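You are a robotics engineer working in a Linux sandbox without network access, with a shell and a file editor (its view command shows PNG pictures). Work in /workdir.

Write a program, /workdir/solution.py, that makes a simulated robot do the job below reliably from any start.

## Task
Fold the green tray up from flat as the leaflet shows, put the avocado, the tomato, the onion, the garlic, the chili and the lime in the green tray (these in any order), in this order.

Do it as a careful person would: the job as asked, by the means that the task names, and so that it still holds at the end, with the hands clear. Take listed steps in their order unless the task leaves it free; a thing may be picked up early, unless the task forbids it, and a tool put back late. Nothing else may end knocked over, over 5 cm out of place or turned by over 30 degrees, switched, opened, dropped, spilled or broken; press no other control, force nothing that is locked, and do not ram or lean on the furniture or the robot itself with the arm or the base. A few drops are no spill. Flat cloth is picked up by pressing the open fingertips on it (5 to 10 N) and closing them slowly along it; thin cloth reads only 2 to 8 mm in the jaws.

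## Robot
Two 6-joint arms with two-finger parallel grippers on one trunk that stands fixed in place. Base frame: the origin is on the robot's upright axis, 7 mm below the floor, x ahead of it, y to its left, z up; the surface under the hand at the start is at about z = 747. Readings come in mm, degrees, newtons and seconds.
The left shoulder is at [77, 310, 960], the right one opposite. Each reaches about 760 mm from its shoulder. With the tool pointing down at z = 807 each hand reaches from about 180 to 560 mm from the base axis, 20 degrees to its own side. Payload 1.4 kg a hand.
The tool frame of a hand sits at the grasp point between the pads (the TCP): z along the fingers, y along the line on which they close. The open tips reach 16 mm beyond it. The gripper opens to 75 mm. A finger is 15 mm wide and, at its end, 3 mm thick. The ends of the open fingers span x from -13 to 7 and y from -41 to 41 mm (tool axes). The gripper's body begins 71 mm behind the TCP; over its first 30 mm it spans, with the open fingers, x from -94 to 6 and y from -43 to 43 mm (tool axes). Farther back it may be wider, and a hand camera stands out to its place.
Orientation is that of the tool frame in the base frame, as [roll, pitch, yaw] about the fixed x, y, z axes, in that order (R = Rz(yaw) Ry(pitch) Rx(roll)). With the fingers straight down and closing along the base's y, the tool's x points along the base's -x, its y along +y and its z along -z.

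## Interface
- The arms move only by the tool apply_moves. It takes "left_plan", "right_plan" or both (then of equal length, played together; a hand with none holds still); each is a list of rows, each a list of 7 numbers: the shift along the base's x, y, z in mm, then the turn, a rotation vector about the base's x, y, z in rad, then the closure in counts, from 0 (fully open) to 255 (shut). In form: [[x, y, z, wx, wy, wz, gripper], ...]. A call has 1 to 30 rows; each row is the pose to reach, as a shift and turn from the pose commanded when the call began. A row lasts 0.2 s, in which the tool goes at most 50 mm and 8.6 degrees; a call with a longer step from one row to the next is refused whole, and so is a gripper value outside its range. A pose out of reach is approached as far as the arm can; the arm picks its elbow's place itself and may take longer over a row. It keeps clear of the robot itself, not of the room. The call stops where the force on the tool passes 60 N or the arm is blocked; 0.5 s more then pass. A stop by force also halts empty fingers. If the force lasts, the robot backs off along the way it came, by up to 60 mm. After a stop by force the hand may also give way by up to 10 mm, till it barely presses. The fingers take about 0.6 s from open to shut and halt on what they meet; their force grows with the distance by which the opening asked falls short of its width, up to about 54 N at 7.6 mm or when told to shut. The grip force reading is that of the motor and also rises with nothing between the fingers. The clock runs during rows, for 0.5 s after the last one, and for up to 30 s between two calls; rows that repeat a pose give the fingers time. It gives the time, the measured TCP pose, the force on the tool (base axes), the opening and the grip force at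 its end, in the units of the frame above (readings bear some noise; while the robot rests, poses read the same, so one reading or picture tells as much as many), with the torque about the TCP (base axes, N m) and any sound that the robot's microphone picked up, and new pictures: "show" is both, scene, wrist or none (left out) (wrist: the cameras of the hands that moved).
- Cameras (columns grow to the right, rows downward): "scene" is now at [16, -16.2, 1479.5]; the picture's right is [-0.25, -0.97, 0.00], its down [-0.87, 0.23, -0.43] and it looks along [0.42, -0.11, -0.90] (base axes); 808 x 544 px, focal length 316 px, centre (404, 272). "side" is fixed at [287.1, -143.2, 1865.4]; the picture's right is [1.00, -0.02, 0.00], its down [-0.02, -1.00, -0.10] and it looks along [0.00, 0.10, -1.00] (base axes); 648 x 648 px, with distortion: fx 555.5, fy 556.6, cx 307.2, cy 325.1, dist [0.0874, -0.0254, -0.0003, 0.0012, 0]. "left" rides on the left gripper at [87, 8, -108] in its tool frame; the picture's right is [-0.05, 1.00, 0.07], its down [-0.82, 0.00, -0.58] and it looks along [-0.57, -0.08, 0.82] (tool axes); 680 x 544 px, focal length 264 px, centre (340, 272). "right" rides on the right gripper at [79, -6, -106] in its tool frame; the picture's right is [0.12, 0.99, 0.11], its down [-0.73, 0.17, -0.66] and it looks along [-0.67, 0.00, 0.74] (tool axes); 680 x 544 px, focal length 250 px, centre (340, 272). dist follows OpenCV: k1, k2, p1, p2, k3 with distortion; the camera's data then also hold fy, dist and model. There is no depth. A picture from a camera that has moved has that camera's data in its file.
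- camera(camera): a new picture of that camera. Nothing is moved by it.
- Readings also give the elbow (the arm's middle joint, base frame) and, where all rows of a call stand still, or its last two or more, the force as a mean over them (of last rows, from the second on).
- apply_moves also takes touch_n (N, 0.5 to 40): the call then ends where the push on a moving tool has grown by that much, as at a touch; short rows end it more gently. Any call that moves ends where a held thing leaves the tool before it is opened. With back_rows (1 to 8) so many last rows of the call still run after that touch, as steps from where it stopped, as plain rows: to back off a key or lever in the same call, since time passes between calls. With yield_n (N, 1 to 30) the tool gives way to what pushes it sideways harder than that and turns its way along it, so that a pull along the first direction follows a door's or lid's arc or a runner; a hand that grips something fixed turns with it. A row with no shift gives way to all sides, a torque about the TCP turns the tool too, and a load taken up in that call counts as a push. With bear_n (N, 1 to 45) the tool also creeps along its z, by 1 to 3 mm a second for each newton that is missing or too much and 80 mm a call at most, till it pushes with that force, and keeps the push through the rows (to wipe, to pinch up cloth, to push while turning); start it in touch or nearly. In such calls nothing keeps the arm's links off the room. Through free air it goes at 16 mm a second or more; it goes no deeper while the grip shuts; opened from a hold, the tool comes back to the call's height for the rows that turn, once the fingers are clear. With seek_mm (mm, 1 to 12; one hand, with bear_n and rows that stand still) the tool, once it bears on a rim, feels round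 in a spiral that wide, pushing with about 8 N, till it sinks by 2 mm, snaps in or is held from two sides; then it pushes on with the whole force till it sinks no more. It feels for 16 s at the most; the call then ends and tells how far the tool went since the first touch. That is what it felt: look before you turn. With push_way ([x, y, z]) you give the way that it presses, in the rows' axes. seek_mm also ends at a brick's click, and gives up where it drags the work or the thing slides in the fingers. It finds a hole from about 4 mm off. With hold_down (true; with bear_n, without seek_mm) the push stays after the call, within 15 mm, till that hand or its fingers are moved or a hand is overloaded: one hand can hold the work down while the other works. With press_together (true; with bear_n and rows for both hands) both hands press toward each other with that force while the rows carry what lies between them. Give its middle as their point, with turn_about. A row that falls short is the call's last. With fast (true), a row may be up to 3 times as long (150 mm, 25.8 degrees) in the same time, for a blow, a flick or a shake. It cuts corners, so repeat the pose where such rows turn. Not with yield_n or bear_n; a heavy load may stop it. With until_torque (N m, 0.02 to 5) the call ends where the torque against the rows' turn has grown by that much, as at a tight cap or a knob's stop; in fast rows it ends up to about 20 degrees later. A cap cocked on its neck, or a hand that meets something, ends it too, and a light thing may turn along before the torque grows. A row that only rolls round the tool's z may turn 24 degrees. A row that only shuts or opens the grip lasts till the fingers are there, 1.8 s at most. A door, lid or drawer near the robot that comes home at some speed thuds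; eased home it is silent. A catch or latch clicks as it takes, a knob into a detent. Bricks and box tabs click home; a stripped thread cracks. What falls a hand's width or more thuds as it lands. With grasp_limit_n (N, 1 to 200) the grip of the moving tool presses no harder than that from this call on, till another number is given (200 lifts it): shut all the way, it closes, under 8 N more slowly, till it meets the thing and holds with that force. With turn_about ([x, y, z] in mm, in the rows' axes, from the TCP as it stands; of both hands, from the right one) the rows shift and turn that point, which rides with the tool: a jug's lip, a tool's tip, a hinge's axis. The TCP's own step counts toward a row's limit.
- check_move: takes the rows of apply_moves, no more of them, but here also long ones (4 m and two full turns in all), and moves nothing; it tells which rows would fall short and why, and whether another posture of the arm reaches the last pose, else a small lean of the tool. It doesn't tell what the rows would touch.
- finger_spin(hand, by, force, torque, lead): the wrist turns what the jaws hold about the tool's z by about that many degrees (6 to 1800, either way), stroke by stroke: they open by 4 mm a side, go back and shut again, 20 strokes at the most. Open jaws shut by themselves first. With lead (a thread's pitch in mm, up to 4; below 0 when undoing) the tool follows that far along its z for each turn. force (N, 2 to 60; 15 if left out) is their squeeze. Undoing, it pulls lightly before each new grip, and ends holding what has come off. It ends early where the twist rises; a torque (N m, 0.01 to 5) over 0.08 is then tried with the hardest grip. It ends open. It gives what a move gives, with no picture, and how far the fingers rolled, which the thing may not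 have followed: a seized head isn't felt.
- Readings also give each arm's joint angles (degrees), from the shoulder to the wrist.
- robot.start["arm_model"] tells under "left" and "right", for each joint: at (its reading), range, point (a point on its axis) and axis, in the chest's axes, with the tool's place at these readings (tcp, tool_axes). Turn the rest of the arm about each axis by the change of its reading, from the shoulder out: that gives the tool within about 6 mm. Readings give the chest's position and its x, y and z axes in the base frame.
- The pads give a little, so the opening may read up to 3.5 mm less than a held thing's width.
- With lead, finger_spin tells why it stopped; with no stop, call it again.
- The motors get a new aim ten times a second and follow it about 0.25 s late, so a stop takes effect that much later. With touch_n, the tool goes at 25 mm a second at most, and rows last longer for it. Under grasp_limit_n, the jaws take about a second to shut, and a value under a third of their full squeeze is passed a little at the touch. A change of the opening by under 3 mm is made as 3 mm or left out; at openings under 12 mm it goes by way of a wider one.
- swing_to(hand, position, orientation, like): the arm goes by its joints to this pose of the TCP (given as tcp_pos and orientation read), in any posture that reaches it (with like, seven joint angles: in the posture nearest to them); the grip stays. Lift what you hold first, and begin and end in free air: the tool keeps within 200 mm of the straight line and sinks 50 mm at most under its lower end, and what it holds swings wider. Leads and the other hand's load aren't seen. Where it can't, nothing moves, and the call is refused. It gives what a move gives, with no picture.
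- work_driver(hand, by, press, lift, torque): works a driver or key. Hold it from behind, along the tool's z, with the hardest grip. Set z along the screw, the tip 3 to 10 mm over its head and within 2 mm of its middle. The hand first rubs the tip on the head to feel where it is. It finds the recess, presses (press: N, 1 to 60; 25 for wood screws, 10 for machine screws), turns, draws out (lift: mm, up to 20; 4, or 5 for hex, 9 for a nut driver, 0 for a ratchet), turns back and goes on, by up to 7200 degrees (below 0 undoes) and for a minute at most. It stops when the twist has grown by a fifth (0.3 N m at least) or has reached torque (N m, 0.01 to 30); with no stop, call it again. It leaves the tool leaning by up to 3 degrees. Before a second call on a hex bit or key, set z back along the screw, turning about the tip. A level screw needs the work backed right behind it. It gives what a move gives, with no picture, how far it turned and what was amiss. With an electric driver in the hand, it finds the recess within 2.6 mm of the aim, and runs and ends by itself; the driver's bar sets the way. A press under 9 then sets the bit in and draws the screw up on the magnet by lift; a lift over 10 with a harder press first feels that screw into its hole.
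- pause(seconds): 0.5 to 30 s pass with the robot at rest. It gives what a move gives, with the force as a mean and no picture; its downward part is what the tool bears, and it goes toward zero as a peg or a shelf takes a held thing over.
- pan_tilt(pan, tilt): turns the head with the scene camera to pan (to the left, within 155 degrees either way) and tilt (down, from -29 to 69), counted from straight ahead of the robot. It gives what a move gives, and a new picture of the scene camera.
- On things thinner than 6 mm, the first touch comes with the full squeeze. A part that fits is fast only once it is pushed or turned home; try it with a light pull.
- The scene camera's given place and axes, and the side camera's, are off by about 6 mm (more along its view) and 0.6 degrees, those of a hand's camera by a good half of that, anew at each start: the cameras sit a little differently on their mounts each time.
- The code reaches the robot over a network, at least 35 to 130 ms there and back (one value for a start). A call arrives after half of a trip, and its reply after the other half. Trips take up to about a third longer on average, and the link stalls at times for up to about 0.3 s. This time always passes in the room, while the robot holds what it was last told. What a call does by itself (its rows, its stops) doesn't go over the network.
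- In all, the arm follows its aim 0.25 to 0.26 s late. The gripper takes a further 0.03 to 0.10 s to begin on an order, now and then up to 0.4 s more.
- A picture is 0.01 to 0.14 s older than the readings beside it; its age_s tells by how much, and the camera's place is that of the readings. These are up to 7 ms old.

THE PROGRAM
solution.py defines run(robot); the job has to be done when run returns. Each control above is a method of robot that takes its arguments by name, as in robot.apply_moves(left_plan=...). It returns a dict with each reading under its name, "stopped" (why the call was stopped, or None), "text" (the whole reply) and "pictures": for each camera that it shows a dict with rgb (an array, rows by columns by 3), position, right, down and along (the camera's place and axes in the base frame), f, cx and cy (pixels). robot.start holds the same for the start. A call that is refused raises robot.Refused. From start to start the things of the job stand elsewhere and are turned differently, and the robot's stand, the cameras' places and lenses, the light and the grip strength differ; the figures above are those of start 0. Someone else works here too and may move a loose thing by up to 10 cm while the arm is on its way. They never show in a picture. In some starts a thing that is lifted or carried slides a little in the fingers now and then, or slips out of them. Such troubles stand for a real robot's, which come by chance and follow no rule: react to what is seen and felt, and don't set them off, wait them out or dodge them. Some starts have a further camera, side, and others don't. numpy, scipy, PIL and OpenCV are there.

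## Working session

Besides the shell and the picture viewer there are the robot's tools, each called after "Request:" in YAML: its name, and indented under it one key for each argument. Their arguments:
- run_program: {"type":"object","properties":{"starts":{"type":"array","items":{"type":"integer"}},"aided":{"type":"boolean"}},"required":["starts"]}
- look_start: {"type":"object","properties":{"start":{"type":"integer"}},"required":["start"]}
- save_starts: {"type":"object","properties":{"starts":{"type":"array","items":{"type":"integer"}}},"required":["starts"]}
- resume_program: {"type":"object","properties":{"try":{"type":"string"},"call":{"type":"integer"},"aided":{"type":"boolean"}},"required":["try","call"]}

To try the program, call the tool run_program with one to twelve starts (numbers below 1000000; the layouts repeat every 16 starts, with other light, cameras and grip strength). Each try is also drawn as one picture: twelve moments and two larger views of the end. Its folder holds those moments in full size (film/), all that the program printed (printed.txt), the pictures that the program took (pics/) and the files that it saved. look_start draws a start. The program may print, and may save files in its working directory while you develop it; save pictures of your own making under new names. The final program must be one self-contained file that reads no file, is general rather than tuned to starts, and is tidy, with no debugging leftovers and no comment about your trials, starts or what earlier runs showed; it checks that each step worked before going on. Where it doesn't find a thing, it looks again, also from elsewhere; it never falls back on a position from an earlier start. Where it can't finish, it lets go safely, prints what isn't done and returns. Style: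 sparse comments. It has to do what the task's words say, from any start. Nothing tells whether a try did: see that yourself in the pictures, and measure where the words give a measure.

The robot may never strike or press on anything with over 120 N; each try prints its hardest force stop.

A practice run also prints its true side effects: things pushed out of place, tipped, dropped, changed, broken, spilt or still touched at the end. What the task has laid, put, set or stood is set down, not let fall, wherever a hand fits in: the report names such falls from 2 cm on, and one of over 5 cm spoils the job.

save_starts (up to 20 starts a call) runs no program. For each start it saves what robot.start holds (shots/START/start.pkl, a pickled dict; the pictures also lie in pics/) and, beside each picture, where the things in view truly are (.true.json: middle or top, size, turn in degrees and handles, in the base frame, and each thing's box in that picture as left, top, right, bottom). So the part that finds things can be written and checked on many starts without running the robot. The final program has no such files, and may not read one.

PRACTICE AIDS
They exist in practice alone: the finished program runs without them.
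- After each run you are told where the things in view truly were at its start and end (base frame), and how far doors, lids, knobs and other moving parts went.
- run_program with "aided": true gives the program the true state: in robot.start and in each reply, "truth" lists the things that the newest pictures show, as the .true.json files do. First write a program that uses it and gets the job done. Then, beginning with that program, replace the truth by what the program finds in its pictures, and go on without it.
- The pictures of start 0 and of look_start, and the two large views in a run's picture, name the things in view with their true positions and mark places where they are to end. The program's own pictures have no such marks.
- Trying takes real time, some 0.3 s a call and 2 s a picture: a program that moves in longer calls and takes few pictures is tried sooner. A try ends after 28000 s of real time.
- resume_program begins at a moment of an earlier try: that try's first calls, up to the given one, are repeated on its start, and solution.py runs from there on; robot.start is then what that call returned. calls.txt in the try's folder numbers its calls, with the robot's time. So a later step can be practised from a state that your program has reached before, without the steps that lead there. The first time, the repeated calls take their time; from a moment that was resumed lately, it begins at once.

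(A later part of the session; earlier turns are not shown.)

View /workdir/view/a.png

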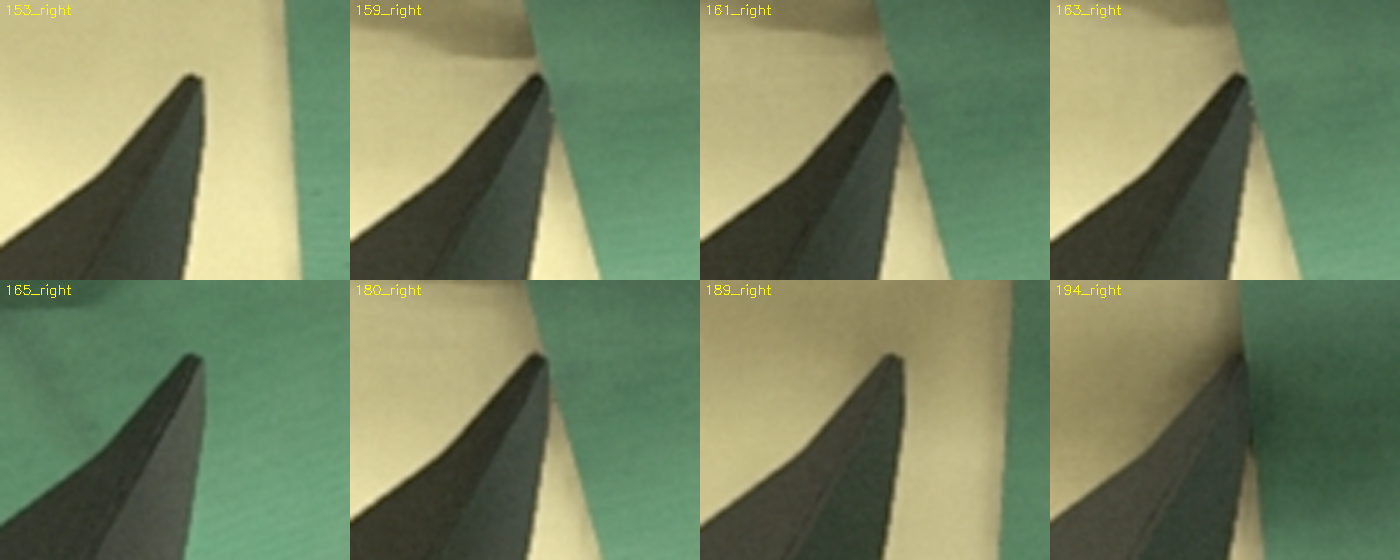

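```bash
cd /workdir && ls src dev && wc -l src/* && cat src/00_geom.py src/10_arm.py src/20_card.py
```

```text
dev:
base.py
calfit.py
calfit2.py
calv.py
cam.py
chain.py
dry.py
e1.py
e10.py
e11.py
e12.py
e13.py
e14.py
e15.py
e16.py
e17.py
e18.py
e19.py
e2.py
e20.py
e21.py
e22.py
e23.py
e24.py
e25.py
e26.py
e27.py
e28.py
e29.py
e3.py
e30.py
e31.py
e32.py
e33.py
e34.py
e35.py
e4.py
e5.py
e6.py
e7.py
e8.py
e9.py
hook.py
last.sh
lg.sh
lib.py
mk.sh
mv.sh
off.py
ov.py
scan.py
sheet.py
shots.py
stiff.py
tplan.py
tscene.py
vis.py
wall.py

src:
00_geom.py
10_arm.py
20_card.py
30_est.py
40_motion.py
50_scene.py
55_slide.py
60_fold.py
   84 src/00_geom.py
   72 src/10_arm.py
   79 src/20_card.py
  309 src/30_est.py
  188 src/40_motion.py
  188 src/50_scene.py
   89 src/55_slide.py
  270 src/60_fold.py
 1279 total
"""Folds the green tray as the leaflet shows and packs the six vegetables into it. Units: mm, degrees, N."""
import itertools
import re
from collections import namedtuple

import cv2
import numpy as np
from scipy.ndimage import grey_erosion, uniform_filter1d
from scipy.optimize import least_squares
from scipy.spatial import ConvexHull
from scipy.spatial.transform import Rotation

HANDS = ('left', 'right')
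SIDE = {'left': 1, 'right': -1}
HAND_ON = {1: 'left', -1: 'right'}
X, Y, Z = np.eye(3)
DOWN = np.diag([-1., 1., -1.])
RAD = np.pi / 180


class Failed(Exception):
    pass


# ---------------------------------------------------------------- geometry

def sin(a):
    return np.sin(np.radians(a))


def cos(a):
    return np.cos(np.radians(a))


def norm(v):
    return np.linalg.norm(v, axis=-1)


def unit(v):
    return np.asarray(v, float) / (norm(v)[..., None] + 1e-12)


def dot(a, b):
    return np.sum(a * b, axis=-1)


def turn(rotvec):
    return cv2.Rodrigues(np.radians(np.asarray(rotvec, float)))[0]


def turn_of(R):
    return np.degrees(Rotation.from_matrix(R).as_rotvec())


def box(xs, ys, zs):
    return [(x, y, z) for x in xs for y in ys for z in zs]


class Solid:
    """A convex body."""

    def __init__(self, points, planes=None):
        self.points = np.array(points, float)
        self.planes = np.unique(ConvexHull(points).equations.round(5), axis=0) if planes is None else planes

    def placed(self, p, R):
        normals = self.planes[:, :3] @ R.T
        return Solid(self.points @ R.T + p, np.c_[normals, self.planes[:, 3] - normals @ p])

    def entry(self, origin, rays, grow=0.):
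        """Where each ray enters the body, in ray lengths; inf for a miss."""
        slope = rays @ self.planes[:, :3].T + 1e-9
        t = (grow - self.planes[:, :3] @ origin - self.planes[:, 3]) / slope
        near = np.where(slope < 0, t, 0).max(-1)
        return np.where(np.maximum(near, 0) < np.where(slope > 0, t, np.inf).min(-1), near, np.inf)

    def gap(self, points):
        return (points @ self.planes[:, :3].T + self.planes[:, 3]).max(-1)


def first_hit(solids, origin, rays, grow=0.):
    return np.min([s.entry(origin, rays, grow) for s in solids], axis=0)


# ---------------------------------------------------------------- arms

JOINT_RANGE = np.array([[-148, 173], [-88, 118], [14, 175], [-88, 88], [2, 178], [-118, 118]], float)
SERVO_GIVE = np.array([.16, .14, .17, 4., 4.1, 6.])  # degrees per N m
CHEST = np.array([0, 0, 960.])
UPPER_ARM, FOREARM, WRIST, ELBOW_BEND = 264., 252.3, 74., 13.76
TCP_FROM_WRIST = np.array([44.5, 0, 166.3])
FINGER = {s: Solid(box((-5, 6), (0, 3 * s), [16]) + box((-72, 6), (0, 25 * s), [-62])) for s in (1, -1)}
PALM = Solid(box((-94, 6), (-43, 43), (-62, -104)))
CUFF = Solid(box((-78, -10), (-34, 34), (-104, -235)))
CAMERA = Solid(box((55, 110), (-30, 30), (-95, -140)))


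def forward(hand, q):
    """Tool place and axes, and a point and the axis of each joint."""
    s = SIDE[hand]
    out = np.array([cos(q[0]), -s * sin(q[0]), 0])
    across = np.array([-out[1], out[0], 0])
    pitch = q[1] + q[2] + q[3]
    upper, fore, wrist, pivot = (out * sin(a) + Z * cos(a) for a in (q[1], q[1] + q[2] - ELBOW_BEND, pitch, pitch - 90))
    points = np.cumsum([CHEST + [60, 300 * s, 0], 20 * out, UPPER_ARM * upper, FOREARM * fore, WRIST * wrist, 0 * Z], 0)
    z = wrist * sin(q[4]) - s * across * cos(q[4])
    R = np.column_stack([-pivot, np.cross(pivot, z), z]) @ turn(-s * q[5] * Z)
    return points[5] + R @ TCP_FROM_WRIST, R, points, np.array([-s * Z, across, across, across, s * pivot, -s * z])


def inverse(hand, p, R):
    s = SIDE[hand]
    w = p - R @ TCP_FROM_WRIST - CHEST - [60, 300 * s, 0]
    out = unit([w[0], w[1], 0])
    z = R[:, 2]
    pitch = np.arctan2(z @ out, z[2]) % (2 * np.pi)
    r, h = w @ out - WRIST * np.sin(pitch) - 20, w[2] - WRIST * np.cos(pitch)
    c = (r * r + h * h - UPPER_ARM ** 2 - FOREARM ** 2) / (2 * UPPER_ARM * FOREARM)
    bend = np.arccos(np.clip(c, -1, 1))
    shoulder = np.arctan2(r, h) - np.arctan2(FOREARM * np.sin(bend), UPPER_ARM + FOREARM * np.cos(bend))
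    elbow = bend + ELBOW_BEND * RAD
    pivot = np.sin(pitch) * Z - np.cos(pitch) * out
    return np.degrees([-s * np.arctan2(out[1], out[0]), shoulder, elbow, pitch - shoulder - elbow,
                       np.pi / 2 + s * np.arcsin(z[1] * out[0] - z[0] * out[1]),
                       s * np.arctan2(-R[:, 1] @ pivot, -R[:, 0] @ pivot)])


def slack(q):
    return np.minimum(q - JOINT_RANGE[:, 0], JOINT_RANGE[:, 1] - q).min()


def torques(hand, q, force, moment):
    """Joint torques from the arm's own weight, and from a wrench at the tool."""
    p, R, points, axes = forward(hand, q)
    masses = ((1.3, points[1:3].mean(0), 2), (1., points[2:4].mean(0), 3), (.45, points[3], 3), (.4, points[4], 4),
              (.8, p - 106 * R[:, 2], 6))
    sink = np.cross(axes, Z)
    weight = sum(9.81 * m * dot(sink, c - points) * (np.arange(6) < n) for m, c, n in masses)
    return weight / 1000, dot(axes, np.cross(p - points, force)) / 1000 + axes @ moment


def hand_solids(p, R, width):
    return [FINGER[s].placed(p + s * width / 2 * R[:, 1], R) for s in (1, -1)] + [b.placed(p, R) for b in (PALM, CUFF, CAMERA)]


def link_solids(hand, q):
    points = forward(hand, q)[2]
    ball = 42 * unit(np.array(box((-1, 1), (-1, 1), (-1, 1)) + [X, Y, Z, -X, -Y, -Z]))
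    return [Solid(np.vstack([a + ball, b + ball])) for a, b in zip(points[1:4], points[2:5])]


def read_pose(reading, hand):
    return (np.array(reading[hand + '_tcp_pos'], float),
            Rotation.from_euler('xyz', reading[hand + '_orientation'], degrees=True).as_matrix())


# ---------------------------------------------------------------- the card
# Tray frame: x towards the back wall, y along the tray to the left, z up from the table.

CARD = 3.
HALF_WIDTH, HALF_LENGTH, EAR_ROOT, WALL, RIM, INNER = 86.5, 133.3, 130., 53.3, 6.8, 50.2
FLAP = WALL + RIM + INNER


class Panel:
    """A stiff part of the blank, given flat, with samples along its edges (which run anticlockwise)."""

    def __init__(self, parent, pivot, axis, corners, cuts, mirror):
        self.parent, self.pivot, self.axis = parent, np.array([*np.multiply(pivot, mirror), CARD / 2]), axis
        self.solid = Solid([(*np.multiply(c, mirror), z) for c in corners for z in (0, CARD)])
        rows = []
        for line, flips in cuts:
            for a, b in zip(np.array(line, float), line[1:]):
                d = unit(b - a)
                for t in np.linspace(0, 1, max(5, round(norm(b - a) / 3)) + 1)[1:-1]:
                    rows += [[*(a + t * (b - a)) * m, CARD / 2, d[1] * m[0], -d[0] * m[1], 0] for m in np.multiply(flips, mirror)]
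        self.points, self.normals = np.hsplit(np.reshape(rows, (-1, 6)), 2)


def make_panels():
    once, both_x, both_y = [(1, 1)], [(1, 1), (-1, 1)], [(1, 1), (1, -1)]
    edge, top, rim, end = HALF_WIDTH + WALL, HALF_LENGTH + WALL, HALF_LENGTH + WALL + RIM, HALF_LENGTH + FLAP
    slot = [(28.2, 123.8), (28.2, 129.1), (64.3, 129.1), (64.3, 123.8), (28.2, 123.8)]
    ear = [(138, EAR_ROOT), (133.7, 188), (122.2, 211.6), (94, 211.6), (90.7, 207), (90.7, EAR_ROOT)]

    def strip(x0, y0, x1, y1):
        return [(-x0, y0), (x0, y0), (x1, y1), (-x1, y1)]

    panels = {'floor': Panel(None, (0, 0), Z, strip(HALF_WIDTH, -HALF_LENGTH, HALF_WIDTH, HALF_LENGTH),
                             [(slot, both_x + [(1, -1), (-1, -1)])], (1, 1))}
    for s in (1, -1):
        wall = [(x, y) for x in (HALF_WIDTH, edge) for y in (-EAR_ROOT, EAR_ROOT)]
        panels['wall', s] = Panel('floor', (HALF_WIDTH, 0), -s * Y, wall,
                                  [([(edge, 0), (edge, EAR_ROOT)], both_y), ([(85, EAR_ROOT), (85, 0)], both_y)], (s, 1))
        for t in (1, -1):
            panels['ear', s, t] = Panel(('wall', s), (0, EAR_ROOT), t * X, ear, [(ear, once)], (s, t))
        panels['outer', s] = Panel('floor', (0, HALF_LENGTH), s * X, strip(88, HALF_LENGTH, 88, top),
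                                   [([(88.3, HALF_LENGTH + 4), (88.3, top)], both_x), ([(0, 132), (80, 132)], both_x)], (1, s))
        panels['rim', s] = Panel(('outer', s), (0, top), s * X, strip(84.5, top, 84.5, rim),
                                 [([(0, top - 1.5), (80, top - 1.5)], both_x)], (1, s))
        panels['inner', s] = Panel(('rim', s), (0, rim), s * X, strip(84.5, rim, 81.5, end),
                                   [([(84, rim), (81.1, end), (65, end)], both_x), ([(28, end), (0, end)], both_x)], (1, s))
    return panels


PANELS = make_panels()
HINGES = list(PANELS)[1:]


def ancestry(name):
    return [] if name == 'floor' else [name] + ancestry(PANELS[name].parent)


def pose_panels(origin, axes, angles):
    poses = {'floor': (origin, axes)}
    for name, angle in zip(HINGES, angles):
        panel = PANELS[name]
        p, R = poses[panel.parent]
        folded = R @ turn(angle * panel.axis)
        poses[name] = p + (R - folded) @ panel.pivot, folded
    return poses


def edge_samples(poses, names):
    """Points on the edges, their outward directions, their panels' normals and which hinges carry them."""
    parts = [(PANELS[n].points @ poses[n][1].T + poses[n][0], PANELS[n].normals @ poses[n][1].T,
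              np.tile(poses[n][1][:, 2], (len(PANELS[n].points), 1)),
              np.tile([h in ancestry(n) for h in HINGES], (len(PANELS[n].points), 1))) for n in names]
    return [np.vstack(column) for column in zip(*parts)]


def panel_solids(poses, names=PANELS):
    return [PANELS[n].solid.placed(*poses[n]) for n in names]
```

```bash
cd /workdir && cat src/30_est.py src/40_motion.py
```

```text
# ---------------------------------------------------------------- seeing the tray

def sample(image, uv):
    flat = np.asarray(uv, np.float32).reshape(len(uv), -1, 2)
    return cv2.remap(image, flat, None, cv2.INTER_LINEAR, borderMode=cv2.BORDER_REPLICATE).reshape(uv.shape[:-1] + image.shape[2:])


class View:
    """A picture, with the readings taken beside it and the best known place of its camera."""

    def __init__(self, name, reading):
        picture = reading['pictures'][name]
        self.name, self.reading = name, reading
        self.rgb = cv2.GaussianBlur(picture['rgb'].astype(np.float32), (0, 0), .7) + 3
        self.colour = np.log(self.rgb) @ np.float32([[1, 0, 0], [-1, -1, 1], [0, 1, 0]])  # redness, blueness, brightness
        self.size = np.array(self.rgb.shape[1::-1])
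        self.f, self.centre = picture['f'], np.array([picture['cx'], picture['cy']]) - .5
        axes = np.column_stack([picture['right'], picture['down'], picture['along']])
        self.told = np.array(picture['position'], float), Rotation.from_matrix(axes).as_matrix()
        self.eye, self.axes = self.told
        self.card, self.robot = np.array([-.4, -.3, 4.5]), []

    def project(self, points):
        d = (points - self.eye) @ self.axes
        return self.centre + self.f * d[..., :2] / np.maximum(d[..., 2:], 1e-3)

    def rays(self, uv):
        return (uv - self.centre) / self.f @ self.axes[:, :2].T + self.axes[:, 2]

    def on_level(self, uv, z):
        rays = self.rays(uv)
        return self.eye + rays * (z - self.eye[2]) / np.minimum(rays[..., 2:], -1e-3)

    def inside(self, uv, border=4):
        return ((uv > border) & (uv < self.size - 1 - border)).all(-1)

    def shows(self, points):
        return self.inside(self.project(points)) & (first_hit(self.robot, self.eye, points - self.eye, 3) > 1)

    def cover(self, solids, grow):
        """The pixels that show these bodies."""
        uv = np.stack(np.meshgrid(*(np.arange(.5, n, 2) for n in self.size)), -1)
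        rays, covered = self.rays(uv), np.zeros(uv.shape[:2], bool)
        for solid in solids:
            corners, depth = self.project(solid.points), ((solid.points - self.eye) @ self.axes[:, 2]).min()
            margin = 3 * grow * self.f / depth if depth > 10 else np.inf
            near = ((uv > corners.min(0) - margin) & (uv < corners.max(0) + margin)).all(-1)
            covered[near] |= np.isfinite(solid.entry(self.eye, rays[near], grow))
        return covered.repeat(2, 0).repeat(2, 1)[:self.size[1], :self.size[0]]

    def find_edges(self, points, outward, normals, slot, card, reach):
        """Looks across each edge sample, as far as reach (px), for where its green face ends."""
        facing = np.sign(dot(self.eye - points, normals))[:, None] * normals
        points = points + CARD / 2 * facing
        uv = self.project(points)
        across = unit(self.project(points + np.cross(normals, outward)) - uv)[:, ::-1] * [1, -1]
        spread = dot(self.project(points + outward) - uv, across)
        across *= np.sign(spread)[:, None]
        cut = dot(self.project(points - CARD * facing) - uv, across)
        depth = (points - self.eye) @ self.axes[:, 2]
        behind = first_hit(card, self.eye, self.rays(uv + (np.maximum(cut, 0) + 2.5)[:, None] * across)) - depth
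        before = first_hit(card, self.eye, self.rays(uv)) - depth
        contrast = (cut > 1) | np.isinf(behind) | slot
        usable = self.shows(points) & (abs(spread) > np.where(slot, .3, .12)) & (before > -3) & (behind > np.where(slot, -12, 12))
        reach = np.broadcast_to(reach, len(uv))
        steps = np.arange(-np.ceil(reach.max()) - 2, np.ceil(reach.max()) + 2.1, .5)
        shift, found = np.zeros(len(uv)), np.zeros(len(uv), bool)
        if usable.any():
            red, green, _ = np.moveaxis(sample(self.rgb, uv[usable, None] + steps[:, None] * across[usable, None]), 2, 0)
            excess = np.maximum(green - np.exp(-self.card[0] - .42) * red, -2)
            hue = np.log(green / red) + self.card[0]
            by_hue = contrast[usable, None]
            fade = np.minimum(hue[:, :-8] - hue[:, 8:], .45) / .45 * (excess[:, 8:] < .6 * excess[:, :-8])
            shade = np.minimum(abs(np.log(green[:, :-8] / green[:, 8:])) / .3, 1)
            score = np.where(by_hue, fade, shade) * (hue[:, :-8] > -.25)
            score = cv2.blur(score, (5, 1))
            away = abs(steps[4:-4]) / reach[usable, None]
            rows = np.arange(len(score))
            best = (score * (1 - .5 * away ** 2) * (away <= 1)).argmax(1)
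            slope = np.where(by_hue, np.maximum(-np.diff(excess), 0), abs(np.diff(green)))
            weights = slope[rows[:, None], best[:, None] + np.arange(8)] ** 2 + 1e-9
            shift[usable] = steps[4 + best] + weights @ np.linspace(-1.75, 1.75, 8) / weights.sum(1)
            found[usable] = score[rows, best] > .4
        return dict(points=points, across=across, hit=uv + shift[:, None] * across, shift=shift,
                    found=found & self.inside(uv + shift[:, None] * across), due=usable & contrast)


class Match:
    """How well a state accounts for the edges in a picture."""

    def __init__(self, x, info, edges):
        self.x, self.info, self.edges = x, info, edges
        self.hits, self.misses = edges['found'].sum(), (edges['due'] & ~edges['found']).sum()

    def __gt__(self, other):
        return self.hits - self.misses / 2 > other.hits - other.misses / 2


class Belief:
    """Kalman estimate of the tray's place and fold angles and of the errors in the arms' and cameras' readings."""
    TRAY, FOLD, TRUNK, HEAD, JITTER = (np.arange(a, b) for a, b in ((0, 4), (4, 16), (16, 22), (58, 64), (64, 70)))
    ARM = {'left': np.arange(22, 40), 'right': np.arange(40, 58)}  # joint offsets, joint flex, camera mount

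    def __init__(self):
        self.x = np.zeros(70)
        self.x[:3] = 400, 0, 742
        for part in self.ARM.values():
            self.x[part[6:12]] = .08, .08, .08, .45, .45, .5
        arm = [1.5, 1.5, 1.5, 3, 3, 3, .03, .03, .03, .12, .12, .2, 2.5, 2.5, 2.5, .3, .3, .3]
        self.cov = np.diag(np.square([50, 50, 15, 20] + [.05] * 12 + [3, 3, 3, .6, 1, 1.2] + arm * 2 + [6, 6, 9, .9, .6, .6] + [1] * 6))
        self.card = {}

    def forget(self, part, spread, value=None):
        self.cov[part, :] = self.cov[:, part] = 0
        self.cov[part, part] = np.square(spread)
        if value is not None:
            self.x[part] = value

    def blur(self, part, spread):
        self.cov[part, part] += np.square(spread)

    def tray(self, x=None):
        x = self.x if x is None else x
        return x[:3].copy(), turn(x[3] * Z)

    def angle(self, *name):
        return self.x[self.FOLD[HINGES.index(name)]]

    def panels(self, x=None):
        x = self.x if x is None else x
        return pose_panels(*self.tray(x), x[self.FOLD])

    def tool(self, hand, reading, x=None):
        """Where the tool truly is."""
        x = self.x if x is None else x
        offset, flex, _ = x[self.ARM[hand]].reshape(3, 6)
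        q = inverse(hand, *read_pose(reading, hand))
        force = np.array(reading[hand + '_wrist_force'])
        weight, load = torques(hand, q, force, reading[hand + '_moment'])
        p, R = forward(hand, q + offset + flex * (weight + load * np.clip(norm(force) / 6 - .5, 0, 1)))[:2]
        lean = turn(x[self.TRUNK[3:]])
        return CHEST + x[self.TRUNK[:3]] + lean @ (p - CHEST), lean @ R

    def joints_for(self, hand, p, R, push=0 * Z, point=0 * Z):
        """The joint command that brings the tool truly to a pose while a point of it pushes with a force."""
        offset, flex, _ = self.x[self.ARM[hand]].reshape(3, 6)
        lean = turn(self.x[self.TRUNK[3:]])
        q = inverse(hand, CHEST + lean.T @ (p - CHEST - self.x[self.TRUNK[:3]]), lean.T @ R)
        weight, load = torques(hand, q, -push, np.cross(R @ point, -push) / 1000)
        command = q - offset - flex * (weight + load) - SERVO_GIVE * load
        return command, min(slack(command), q[2] - JOINT_RANGE[2, 0])

    def camera(self, view, x):
        eye, axes = view.told
        if view.name in HANDS:
            (p0, R0), (p, R) = read_pose(view.reading, view.name), self.tool(view.name, view.reading, x)
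            mount = x[self.ARM[view.name][12:]]
            eye, axes = p + R @ (R0.T @ (eye - p0) + mount[:3]), R @ turn(mount[3:]) @ R0.T @ axes
        else:
            eye, axes = eye + axes @ x[self.HEAD[:3]], axes @ turn(x[self.HEAD[3:]])
        return eye + x[self.JITTER[:3]], turn(x[self.JITTER[3:]]) @ axes

    def place(self, view):
        """Gives a new picture its camera's place and the robot's parts that may hide things in it."""
        load = norm(view.reading[view.name + '_wrist_force']) if view.name in HANDS else 0
        self.forget(self.JITTER, np.repeat([.9, .22], 3) * max(1, load / 8), 0)
        view.eye, view.axes = self.camera(view, self.x)
        view.robot = []
        for hand in HANDS:
            view.robot += hand_solids(*self.tool(hand, view.reading), view.reading[hand + '_grip_width'])[:4 + (hand != view.name)]
            if hand != view.name:
                view.robot += link_solids(hand, inverse(hand, *read_pose(view.reading, hand)))
        view.card = self.card.get(view.name, view.card)
        return view

    def camera_slopes(self, view, x):
        parts = np.r_[self.TRUNK, self.ARM[view.name]] if view.name in HANDS else self.HEAD
        eye, axes = self.camera(view, x)
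        slopes = np.zeros((6, len(x)))
        for i in np.r_[parts, self.JITTER]:
            moved, turned = self.camera(view, x + .01 * (np.arange(len(x)) == i))
            spin = turned @ axes.T
            slopes[:, i] = np.r_[moved - eye, spin[2, 1], spin[0, 2], spin[1, 0]] / .01
        return slopes

    def fit(self, view, names, reaches, start):
        """Fits the named panels' edges to the picture, from coarse to fine."""
        x, prior = start.copy(), np.linalg.inv(self.cov)
        slopes = self.camera_slopes(view, x)
        for reach in reaches:
            view.eye, view.axes = self.camera(view, x)
            if reach == 4:
                slopes = self.camera_slopes(view, x)
            poses = self.panels(x)
            points, outward, normals, carried = edge_samples(poses, names)
            seen = view.find_edges(points, outward, normals, ~carried.any(1), panel_solids(poses), reach)
            ok = seen['found']
            points, across, miss = seen['points'][ok], seen['across'][ok], seen['shift'][ok]
            local = (points - view.eye) @ view.axes
            pull = np.c_[across, -dot(across, local[:, :2]) / local[:, 2]] * view.f / local[:, 2:] @ view.axes.T
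            J = -np.c_[pull, np.cross(points - view.eye, pull)] @ slopes
            J[:, self.TRAY] = np.c_[pull, np.cross(points - x[:3], pull)[:, 2] * RAD]
            for i, name in enumerate(HINGES):
                (p, R), panel = poses[name], PANELS[name]
                J[:, self.FOLD[i]] = np.cross(points - p - R @ panel.pivot, pull) @ R @ panel.axis * RAD * carried[ok, i]
            noise = np.hypot(1.2, 1.2 * view.f / local[:, 2])
            plausible = abs(miss + J @ (x - self.x)) < 4 * np.sqrt(dot(J @ self.cov, J)) + noise
            step = np.zeros(len(x))
            for share in (.5, .3, .2, .15):
                scale = np.maximum(share * reach, noise / 2.5)
                weights = plausible / (1 + ((miss - J @ step) / scale) ** 2) ** 2 / (2.5 * scale) ** 2
                info = prior + J.T @ (J * weights[:, None])
                step = np.linalg.solve(info, J.T @ (weights * miss) + prior @ (self.x - x))
            x += step
        seen['found'][np.flatnonzero(ok)] = abs(miss - J @ step) < noise
        return Match(x, info, seen)

    def sweep(self, view, name, angles, names):
        """How well the named panels' edges show in the picture at each angle of a hinge."""
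        x, i = self.x.copy(), self.FOLD[HINGES.index(name)]
        poses = self.panels(x)
        fixed = panel_solids(poses, [n for n in PANELS if name not in ancestry(n)])
        (p, R), panel = poses[name], PANELS[name]
        pivot = p + R @ panel.pivot
        turns = np.array([turn((a - x[i]) * R @ panel.axis) for a in angles])
        points, outward, normals, _ = edge_samples(poses, names)
        points, outward, normals = (np.einsum('aij,nj->ani', turns, v[::2]).reshape(-1, 3) for v in (points - pivot, outward, normals))
        seen = view.find_edges(points + pivot, outward, normals, False, fixed, 4)
        score = np.where(seen['found'], 1.4 * np.exp(-(seen['shift'] / 3) ** 2) - .4, -.4 * seen['due'])
        return score.reshape(len(angles), -1).sum(1)

    def guesses(self, view, ranges):
        """The likeliest sets of angles for the hinges that have been moved."""
        if not ranges:
            return [(0, self.x.copy())]
        name, *rest = sorted(ranges, key=HINGES.index)
        angles = np.arange(ranges[name][0], ranges[name][1] + 1, 1.)
        names = [n for n in HINGES if name in ancestry(n) and not set(ancestry(n)) & set(rest)]
        score = self.sweep(view, name, angles, names) - 2 * ((angles - angles.mean()) / len(angles)) ** 2
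        i, found = self.FOLD[HINGES.index(name)], []
        for _ in range(2):
            best = score.argmax()
            self.x[i] = angles[best]
            found += [(score[best] + s, x) for s, x in self.guesses(view, {n: ranges[n] for n in rest})]
            top, score[abs(angles - angles[best]) < 6] = score[best], -np.inf
            if score.max() < .6 * top:
                break
        return sorted(found, key=lambda f: -f[0])[:3]

    def observe(self, part, slopes, miss, noise):
        J = np.zeros((len(miss), len(self.x)))
        J[:, part] = slopes
        gain = self.cov @ J.T @ np.linalg.inv(J @ self.cov @ J.T + noise ** 2 * np.eye(len(miss)))
        self.x = self.x + gain @ miss
        self.cov = self.cov - gain @ J @ self.cov
        self.cov = (self.cov + self.cov.T) / 2

    def sight_fingertips(self, view):
        """The shut fingertips, seen against the card, tell how the camera sits on the hand."""
        self.place(view)
        p, R = self.tool(view.name, view.reading)
        tip = p + R @ [6, 0, 16]
        uv = view.project(tip)
        up = unit(uv - view.project(tip - R[:, 2]))
        side = np.array([-up[1], up[0]])
        steps = np.arange(-16, 16.1, .25)
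        red, green, _ = np.moveaxis(sample(view.rgb, uv + steps[:, None, None] * up + steps[:, None] * side), 2, 0)
        excess = green - np.exp(-view.card[0] - .42) * red
        finger = excess < .55 * np.median(excess[-12:])
        rows = np.flatnonzero(finger.sum(1) < 10)
        if len(rows) and 16 < rows[0] < len(steps) - 16 and finger[rows[0] + 6:].mean() < .01:
            end = np.flatnonzero(finger[rows[0] - 8])
            if 18 < len(end) < 48 and np.ptp(end) < 48:
                slopes = np.array([view.project(tip - axis) - uv for axis in R.T]).T
                self.observe(self.ARM[view.name][12:15], slopes, steps[rows[0]] * up + steps[end].mean() * side, .8)
                return True
        return False

    def update(self, view, shift=.5, ranges=None):
        """Takes in a picture. shift: how far the tray may have slid; ranges: the spans that moved hinges may lie in."""
        ranges = ranges or {}
        self.blur(self.TRAY, [shift, shift, .02, shift / 3])
        self.blur(self.FOLD, np.where(abs(self.x[self.FOLD]) > 3, 1.5, .1))
        for name, (low, high) in ranges.items():
            self.forget(self.FOLD[HINGES.index(name)], high - low, (low + high) / 2)
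        self.place(view)
        origin, axes = self.tray()
        floor = origin + np.array(box(range(-70, 71, 10), range(-110, 111, 10), [CARD])) @ axes.T
        colours = sample(view.colour, view.project(floor))[view.shows(floor)]
        if len(colours) > 30 and np.percentile(colours[:, 0], 40) < -.2:
            view.card = self.card[view.name] = np.percentile(colours, 40, axis=0)
        reaches, still = (40, 25, 14, 8, 4, 3), [n for n in PANELS if not set(ancestry(n)) & set(ranges)]
        fits = []
        for offset in itertools.product((0, 22, -22), repeat=2):
            fits.append(self.fit(view, still, reaches, self.x + np.pad(offset, (0, len(self.x) - 2))))
            if fits[-1].hits > max(60, 4 * fits[-1].misses):
                break
        best = max(fits)
        if ranges:
            before, self.x = self.x, best.x
            starts = self.guesses(view, {name: span for name, span in ranges.items() if np.ptp(span) > 30})
            self.x = before
            best = max(self.fit(view, PANELS, reaches[2:], start) for _, start in starts)
        view.match, view.fits = best, best.hits > max(60, 1.5 * best.misses)
        if view.fits:
            self.x, self.cov = best.x, np.linalg.inv(best.info)
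        view.eye, view.axes = self.camera(view, self.x)
        return view.fits

# ---------------------------------------------------------------- moving

OPEN = 75.
TIP, CORNER = np.array([.5, 0, 16.]), np.array([5, 0, 16.])
WORLD = 0 * Z, np.eye(3)
Row = namedtuple('Row', 'p R width push step')


class Arm:
    """Moves a point of the tool through waypoints, which are given in a frame and inherit what they leave out."""

    def __init__(self, body, hand):
        self.body, self.hand, self.side = body, hand, SIDE[hand]
        self.command, self.width, self.adrift = Row(*read_pose(body.reading, hand), OPEN, 0 * Z, 40.), OPEN, False
        self.frame, self.point, self.R, self.queue, self.stance = WORLD, TIP, DOWN, [], None
        self.shoulder, self.sideways = CHEST + [60, 300 * self.side, 0], turn(-90 * self.side * Z) @ DOWN

    @property
    def other(self):
        return self.body.arms[-self.side]

    def opening(self):
        return self.body.reading[self.hand + '_grip_width']

    def force(self):
        return self.body.reading[self.hand + '_wrist_force'] @ self.frame[1]

    def tool(self):
        return self.body.belief.tool(self.hand, self.body.reading)

    def where(self):
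        (p, R), (origin, axes) = self.tool(), self.frame
        return (p + R @ self.point - origin) @ axes

    def use(self, frame=None):
        """Takes waypoints in this frame from now on; by default that of the tray as it now stands."""
        frame = frame or self.body.belief.tray()
        self.frame, self.R, self.point = frame, frame[1].T @ self.frame[1] @ self.R, TIP
        return self

    def joints(self, at, R, point=TIP, push=0 * Z):
        origin, axes = self.frame
        return self.body.belief.joints_for(self.hand, origin + axes @ (at - R @ point), axes @ R, axes @ push, point)

    def row(self, at, R, push, step=40.):
        """The command for a waypoint. Where the arm is too short, the hand leans away from the shoulder."""
        origin, axes = self.frame
        pivot = unit(np.cross(origin + axes @ at - self.shoulder, Z)) @ axes
        for lean in range(40):
            q, room = self.joints(at, turn(lean * pivot) @ R, self.point, push)
            if room > 3:
                return Row(*forward(self.hand, q)[:2], self.width, axes @ push, step)
        raise Failed('a place is out of reach for the %s arm' % self.hand)

    def reaching(self, at, R=DOWN):
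        """The orientation R, leant away from the shoulder as far as it takes to reach a point in the room."""
        away = (at - self.shoulder) * [1, 1, 0]
        return turn(np.clip((norm(away) - 435) / 4, 0, 55) * np.cross(unit(away), Z)) @ R

    def add(self, at, R=None, point=None, push=0 * Z, width=None, step=40.):
        self.R = self.R if R is None else R
        self.point = self.point if point is None else point
        self.width = self.width if width is None else width
        self.stance = None
        self.queue.append(self.row(at, self.R, push, step))

    def to(self, at, R=None, point=None, push=0 * Z, width=None, step=40., **options):
        self.add(at, R, point, push, width, step)
        return self.run(**options)

    def brace(self, at, press):
        """Presses on a spot, and from now on answers every sideways push of the other hand with an equal one."""
        self.to(at, push=-press * Z, step=8)
        self.stance = at, press

    def answer(self, push):
        (at, press), push = self.stance, push * [1, 1, 0] @ self.frame[1]
        return self.row(at, self.R, -max(norm(push) - 2, 0) * unit(push) - press * Z)

    def steady(self):
        """Draws what it presses on back to where that lay."""
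        for force in (2, 3, 4.5, 6, 8) if self.stance else ():
            astray = self.frame[1] @ (self.where() - self.stance[0]) * [1, 1, 0]
            if norm(astray) < 9:
                break
            self.body.play({self: [self.answer((2 + force * share) * unit(astray)) for share in (.5, 1, 1, 1, 1, .5, 0)]})

    def grip(self, width, force):
        self.width = width
        self.queue.append(self.command._replace(width=width))
        self.run(grasp_limit_n=force)
        return self.opening()

    def rows(self):
        rows = [self.command]
        for end in self.queue:
            start = rows[-1]
            spin = turn_of(end.R @ start.R.T)
            need = norm(end.p - start.p) / end.step, norm(spin) / np.clip(end.step / 2.5, 2, 8), norm((end.push - start.push)[:2]) / 3
            for t in np.linspace(0, 1, 2 + int(max(need) - 1e-6))[1:]:
                rows.append(end._replace(p=start.p + t * (end.p - start.p), R=turn(t * spin) @ start.R,
                                         push=start.push + t * (end.push - start.push)))
        return rows[1:]

    def run(self, **options):
        """Plays the waypoints. Returns whether a touch that was asked for ended them."""
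        while self.queue:
            rows = self.rows()
            plans, self.queue = {self: rows[:30]}, rows[30:]
            if self.other.stance and any(row.push[:2].any() for row in [self.command] + rows[:30]):
                plans[self.other] = [self.other.answer(row.push) for row in rows[:30]]
            reply = self.body.play(plans, **options)
            if 'held thing left' in reply['text']:
                row = re.search(r'stopped in row (\d+)', reply['text'])
                self.queue = rows[min(int(row[1]) if row else 30, len(rows)) - 1:]
                if self.other.stance:
                    self.other.brace(*self.other.stance)
            elif reply['stopped']:
                self.queue = []
                if 'touch_n' not in options:
                    raise Failed('the %s arm was stopped: %s' % (self.hand, reply['stopped']))
                return True
        return False

    def rise(self, height):
        """Goes straight up till the fingertips are at least that high over the table."""
        if self.stance:
            self.to(self.stance[0] + 4 * Z, step=3)
        self.use(WORLD)
        at, level = self.where(), self.body.belief.tray()[0][2] + height
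        if at[2] < level - 5:
            self.to([at[0], at[1], level])

    def park(self):
        self.rise(130)
        rest = np.array([300, 470 * self.side, self.body.belief.tray()[0][2] + 210])
        if norm(self.where() - rest) > 15:
            self.to(rest, DOWN)


class Body:
    def __init__(self, robot):
        self.robot, self.reading, self.belief = robot, robot.start, Belief()
        self.arms = {SIDE[hand]: Arm(self, hand) for hand in HANDS}
        self.clicks, self.leaflet, self.table_edge, self.things = 0, None, None, {}

    def call(self, control, **arguments):
        reply = getattr(self.robot, control)(**arguments)
        if 'time_s' in reply:
            self.reading = reply
        self.clicks += sum(line.count('click') for line in reply['text'].splitlines() if line.startswith('heard'))
        return reply

    def play(self, plans, **options):
        for arm, rows in plans.items():
            options[arm.hand + '_plan'] = [[*(row.p - arm.command.p), *(turn_of(row.R @ arm.command.R.T) * RAD),
                                            255 * (1 - row.width / OPEN)] for row in rows]
        reply = self.call('apply_moves', **options)
        for arm, rows in plans.items():
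            arm.command = rows[-1]
            arm.adrift |= arm.hand + ' hand out of reach' in reply['text']
        for arm in self.arms.values():
            if reply['stopped'] or arm.adrift and norm(arm.force()) < 4:
                arm.command, arm.adrift = Row(*read_pose(reply, arm.hand), arm.command.width, 0 * Z, 40.), False
        return reply

    def run_both(self):
        """Plays both arms' waypoints together, one to a row."""
        plans = {arm: arm.queue for arm in self.arms.values()}
        for arm in plans:
            arm.queue = []
        for i in range(0, max(map(len, plans.values())), 30):
            if stop := self.play({arm: rows[i:i + 30] for arm, rows in plans.items()})['stopped']:
                raise Failed('the arms were stopped: %s' % stop)

    def park(self):
        for arm in sorted(self.arms.values(), key=lambda a: -a.tool()[0][2]):
            arm.park()

    def view(self, camera):
        return self.belief.place(View(camera, {**self.reading, **self.call('camera', camera=camera)}))

    def look(self, camera, shift=.5, ranges=None):
        view = self.view(camera)
        self.belief.update(view, shift, ranges)
        return view
```

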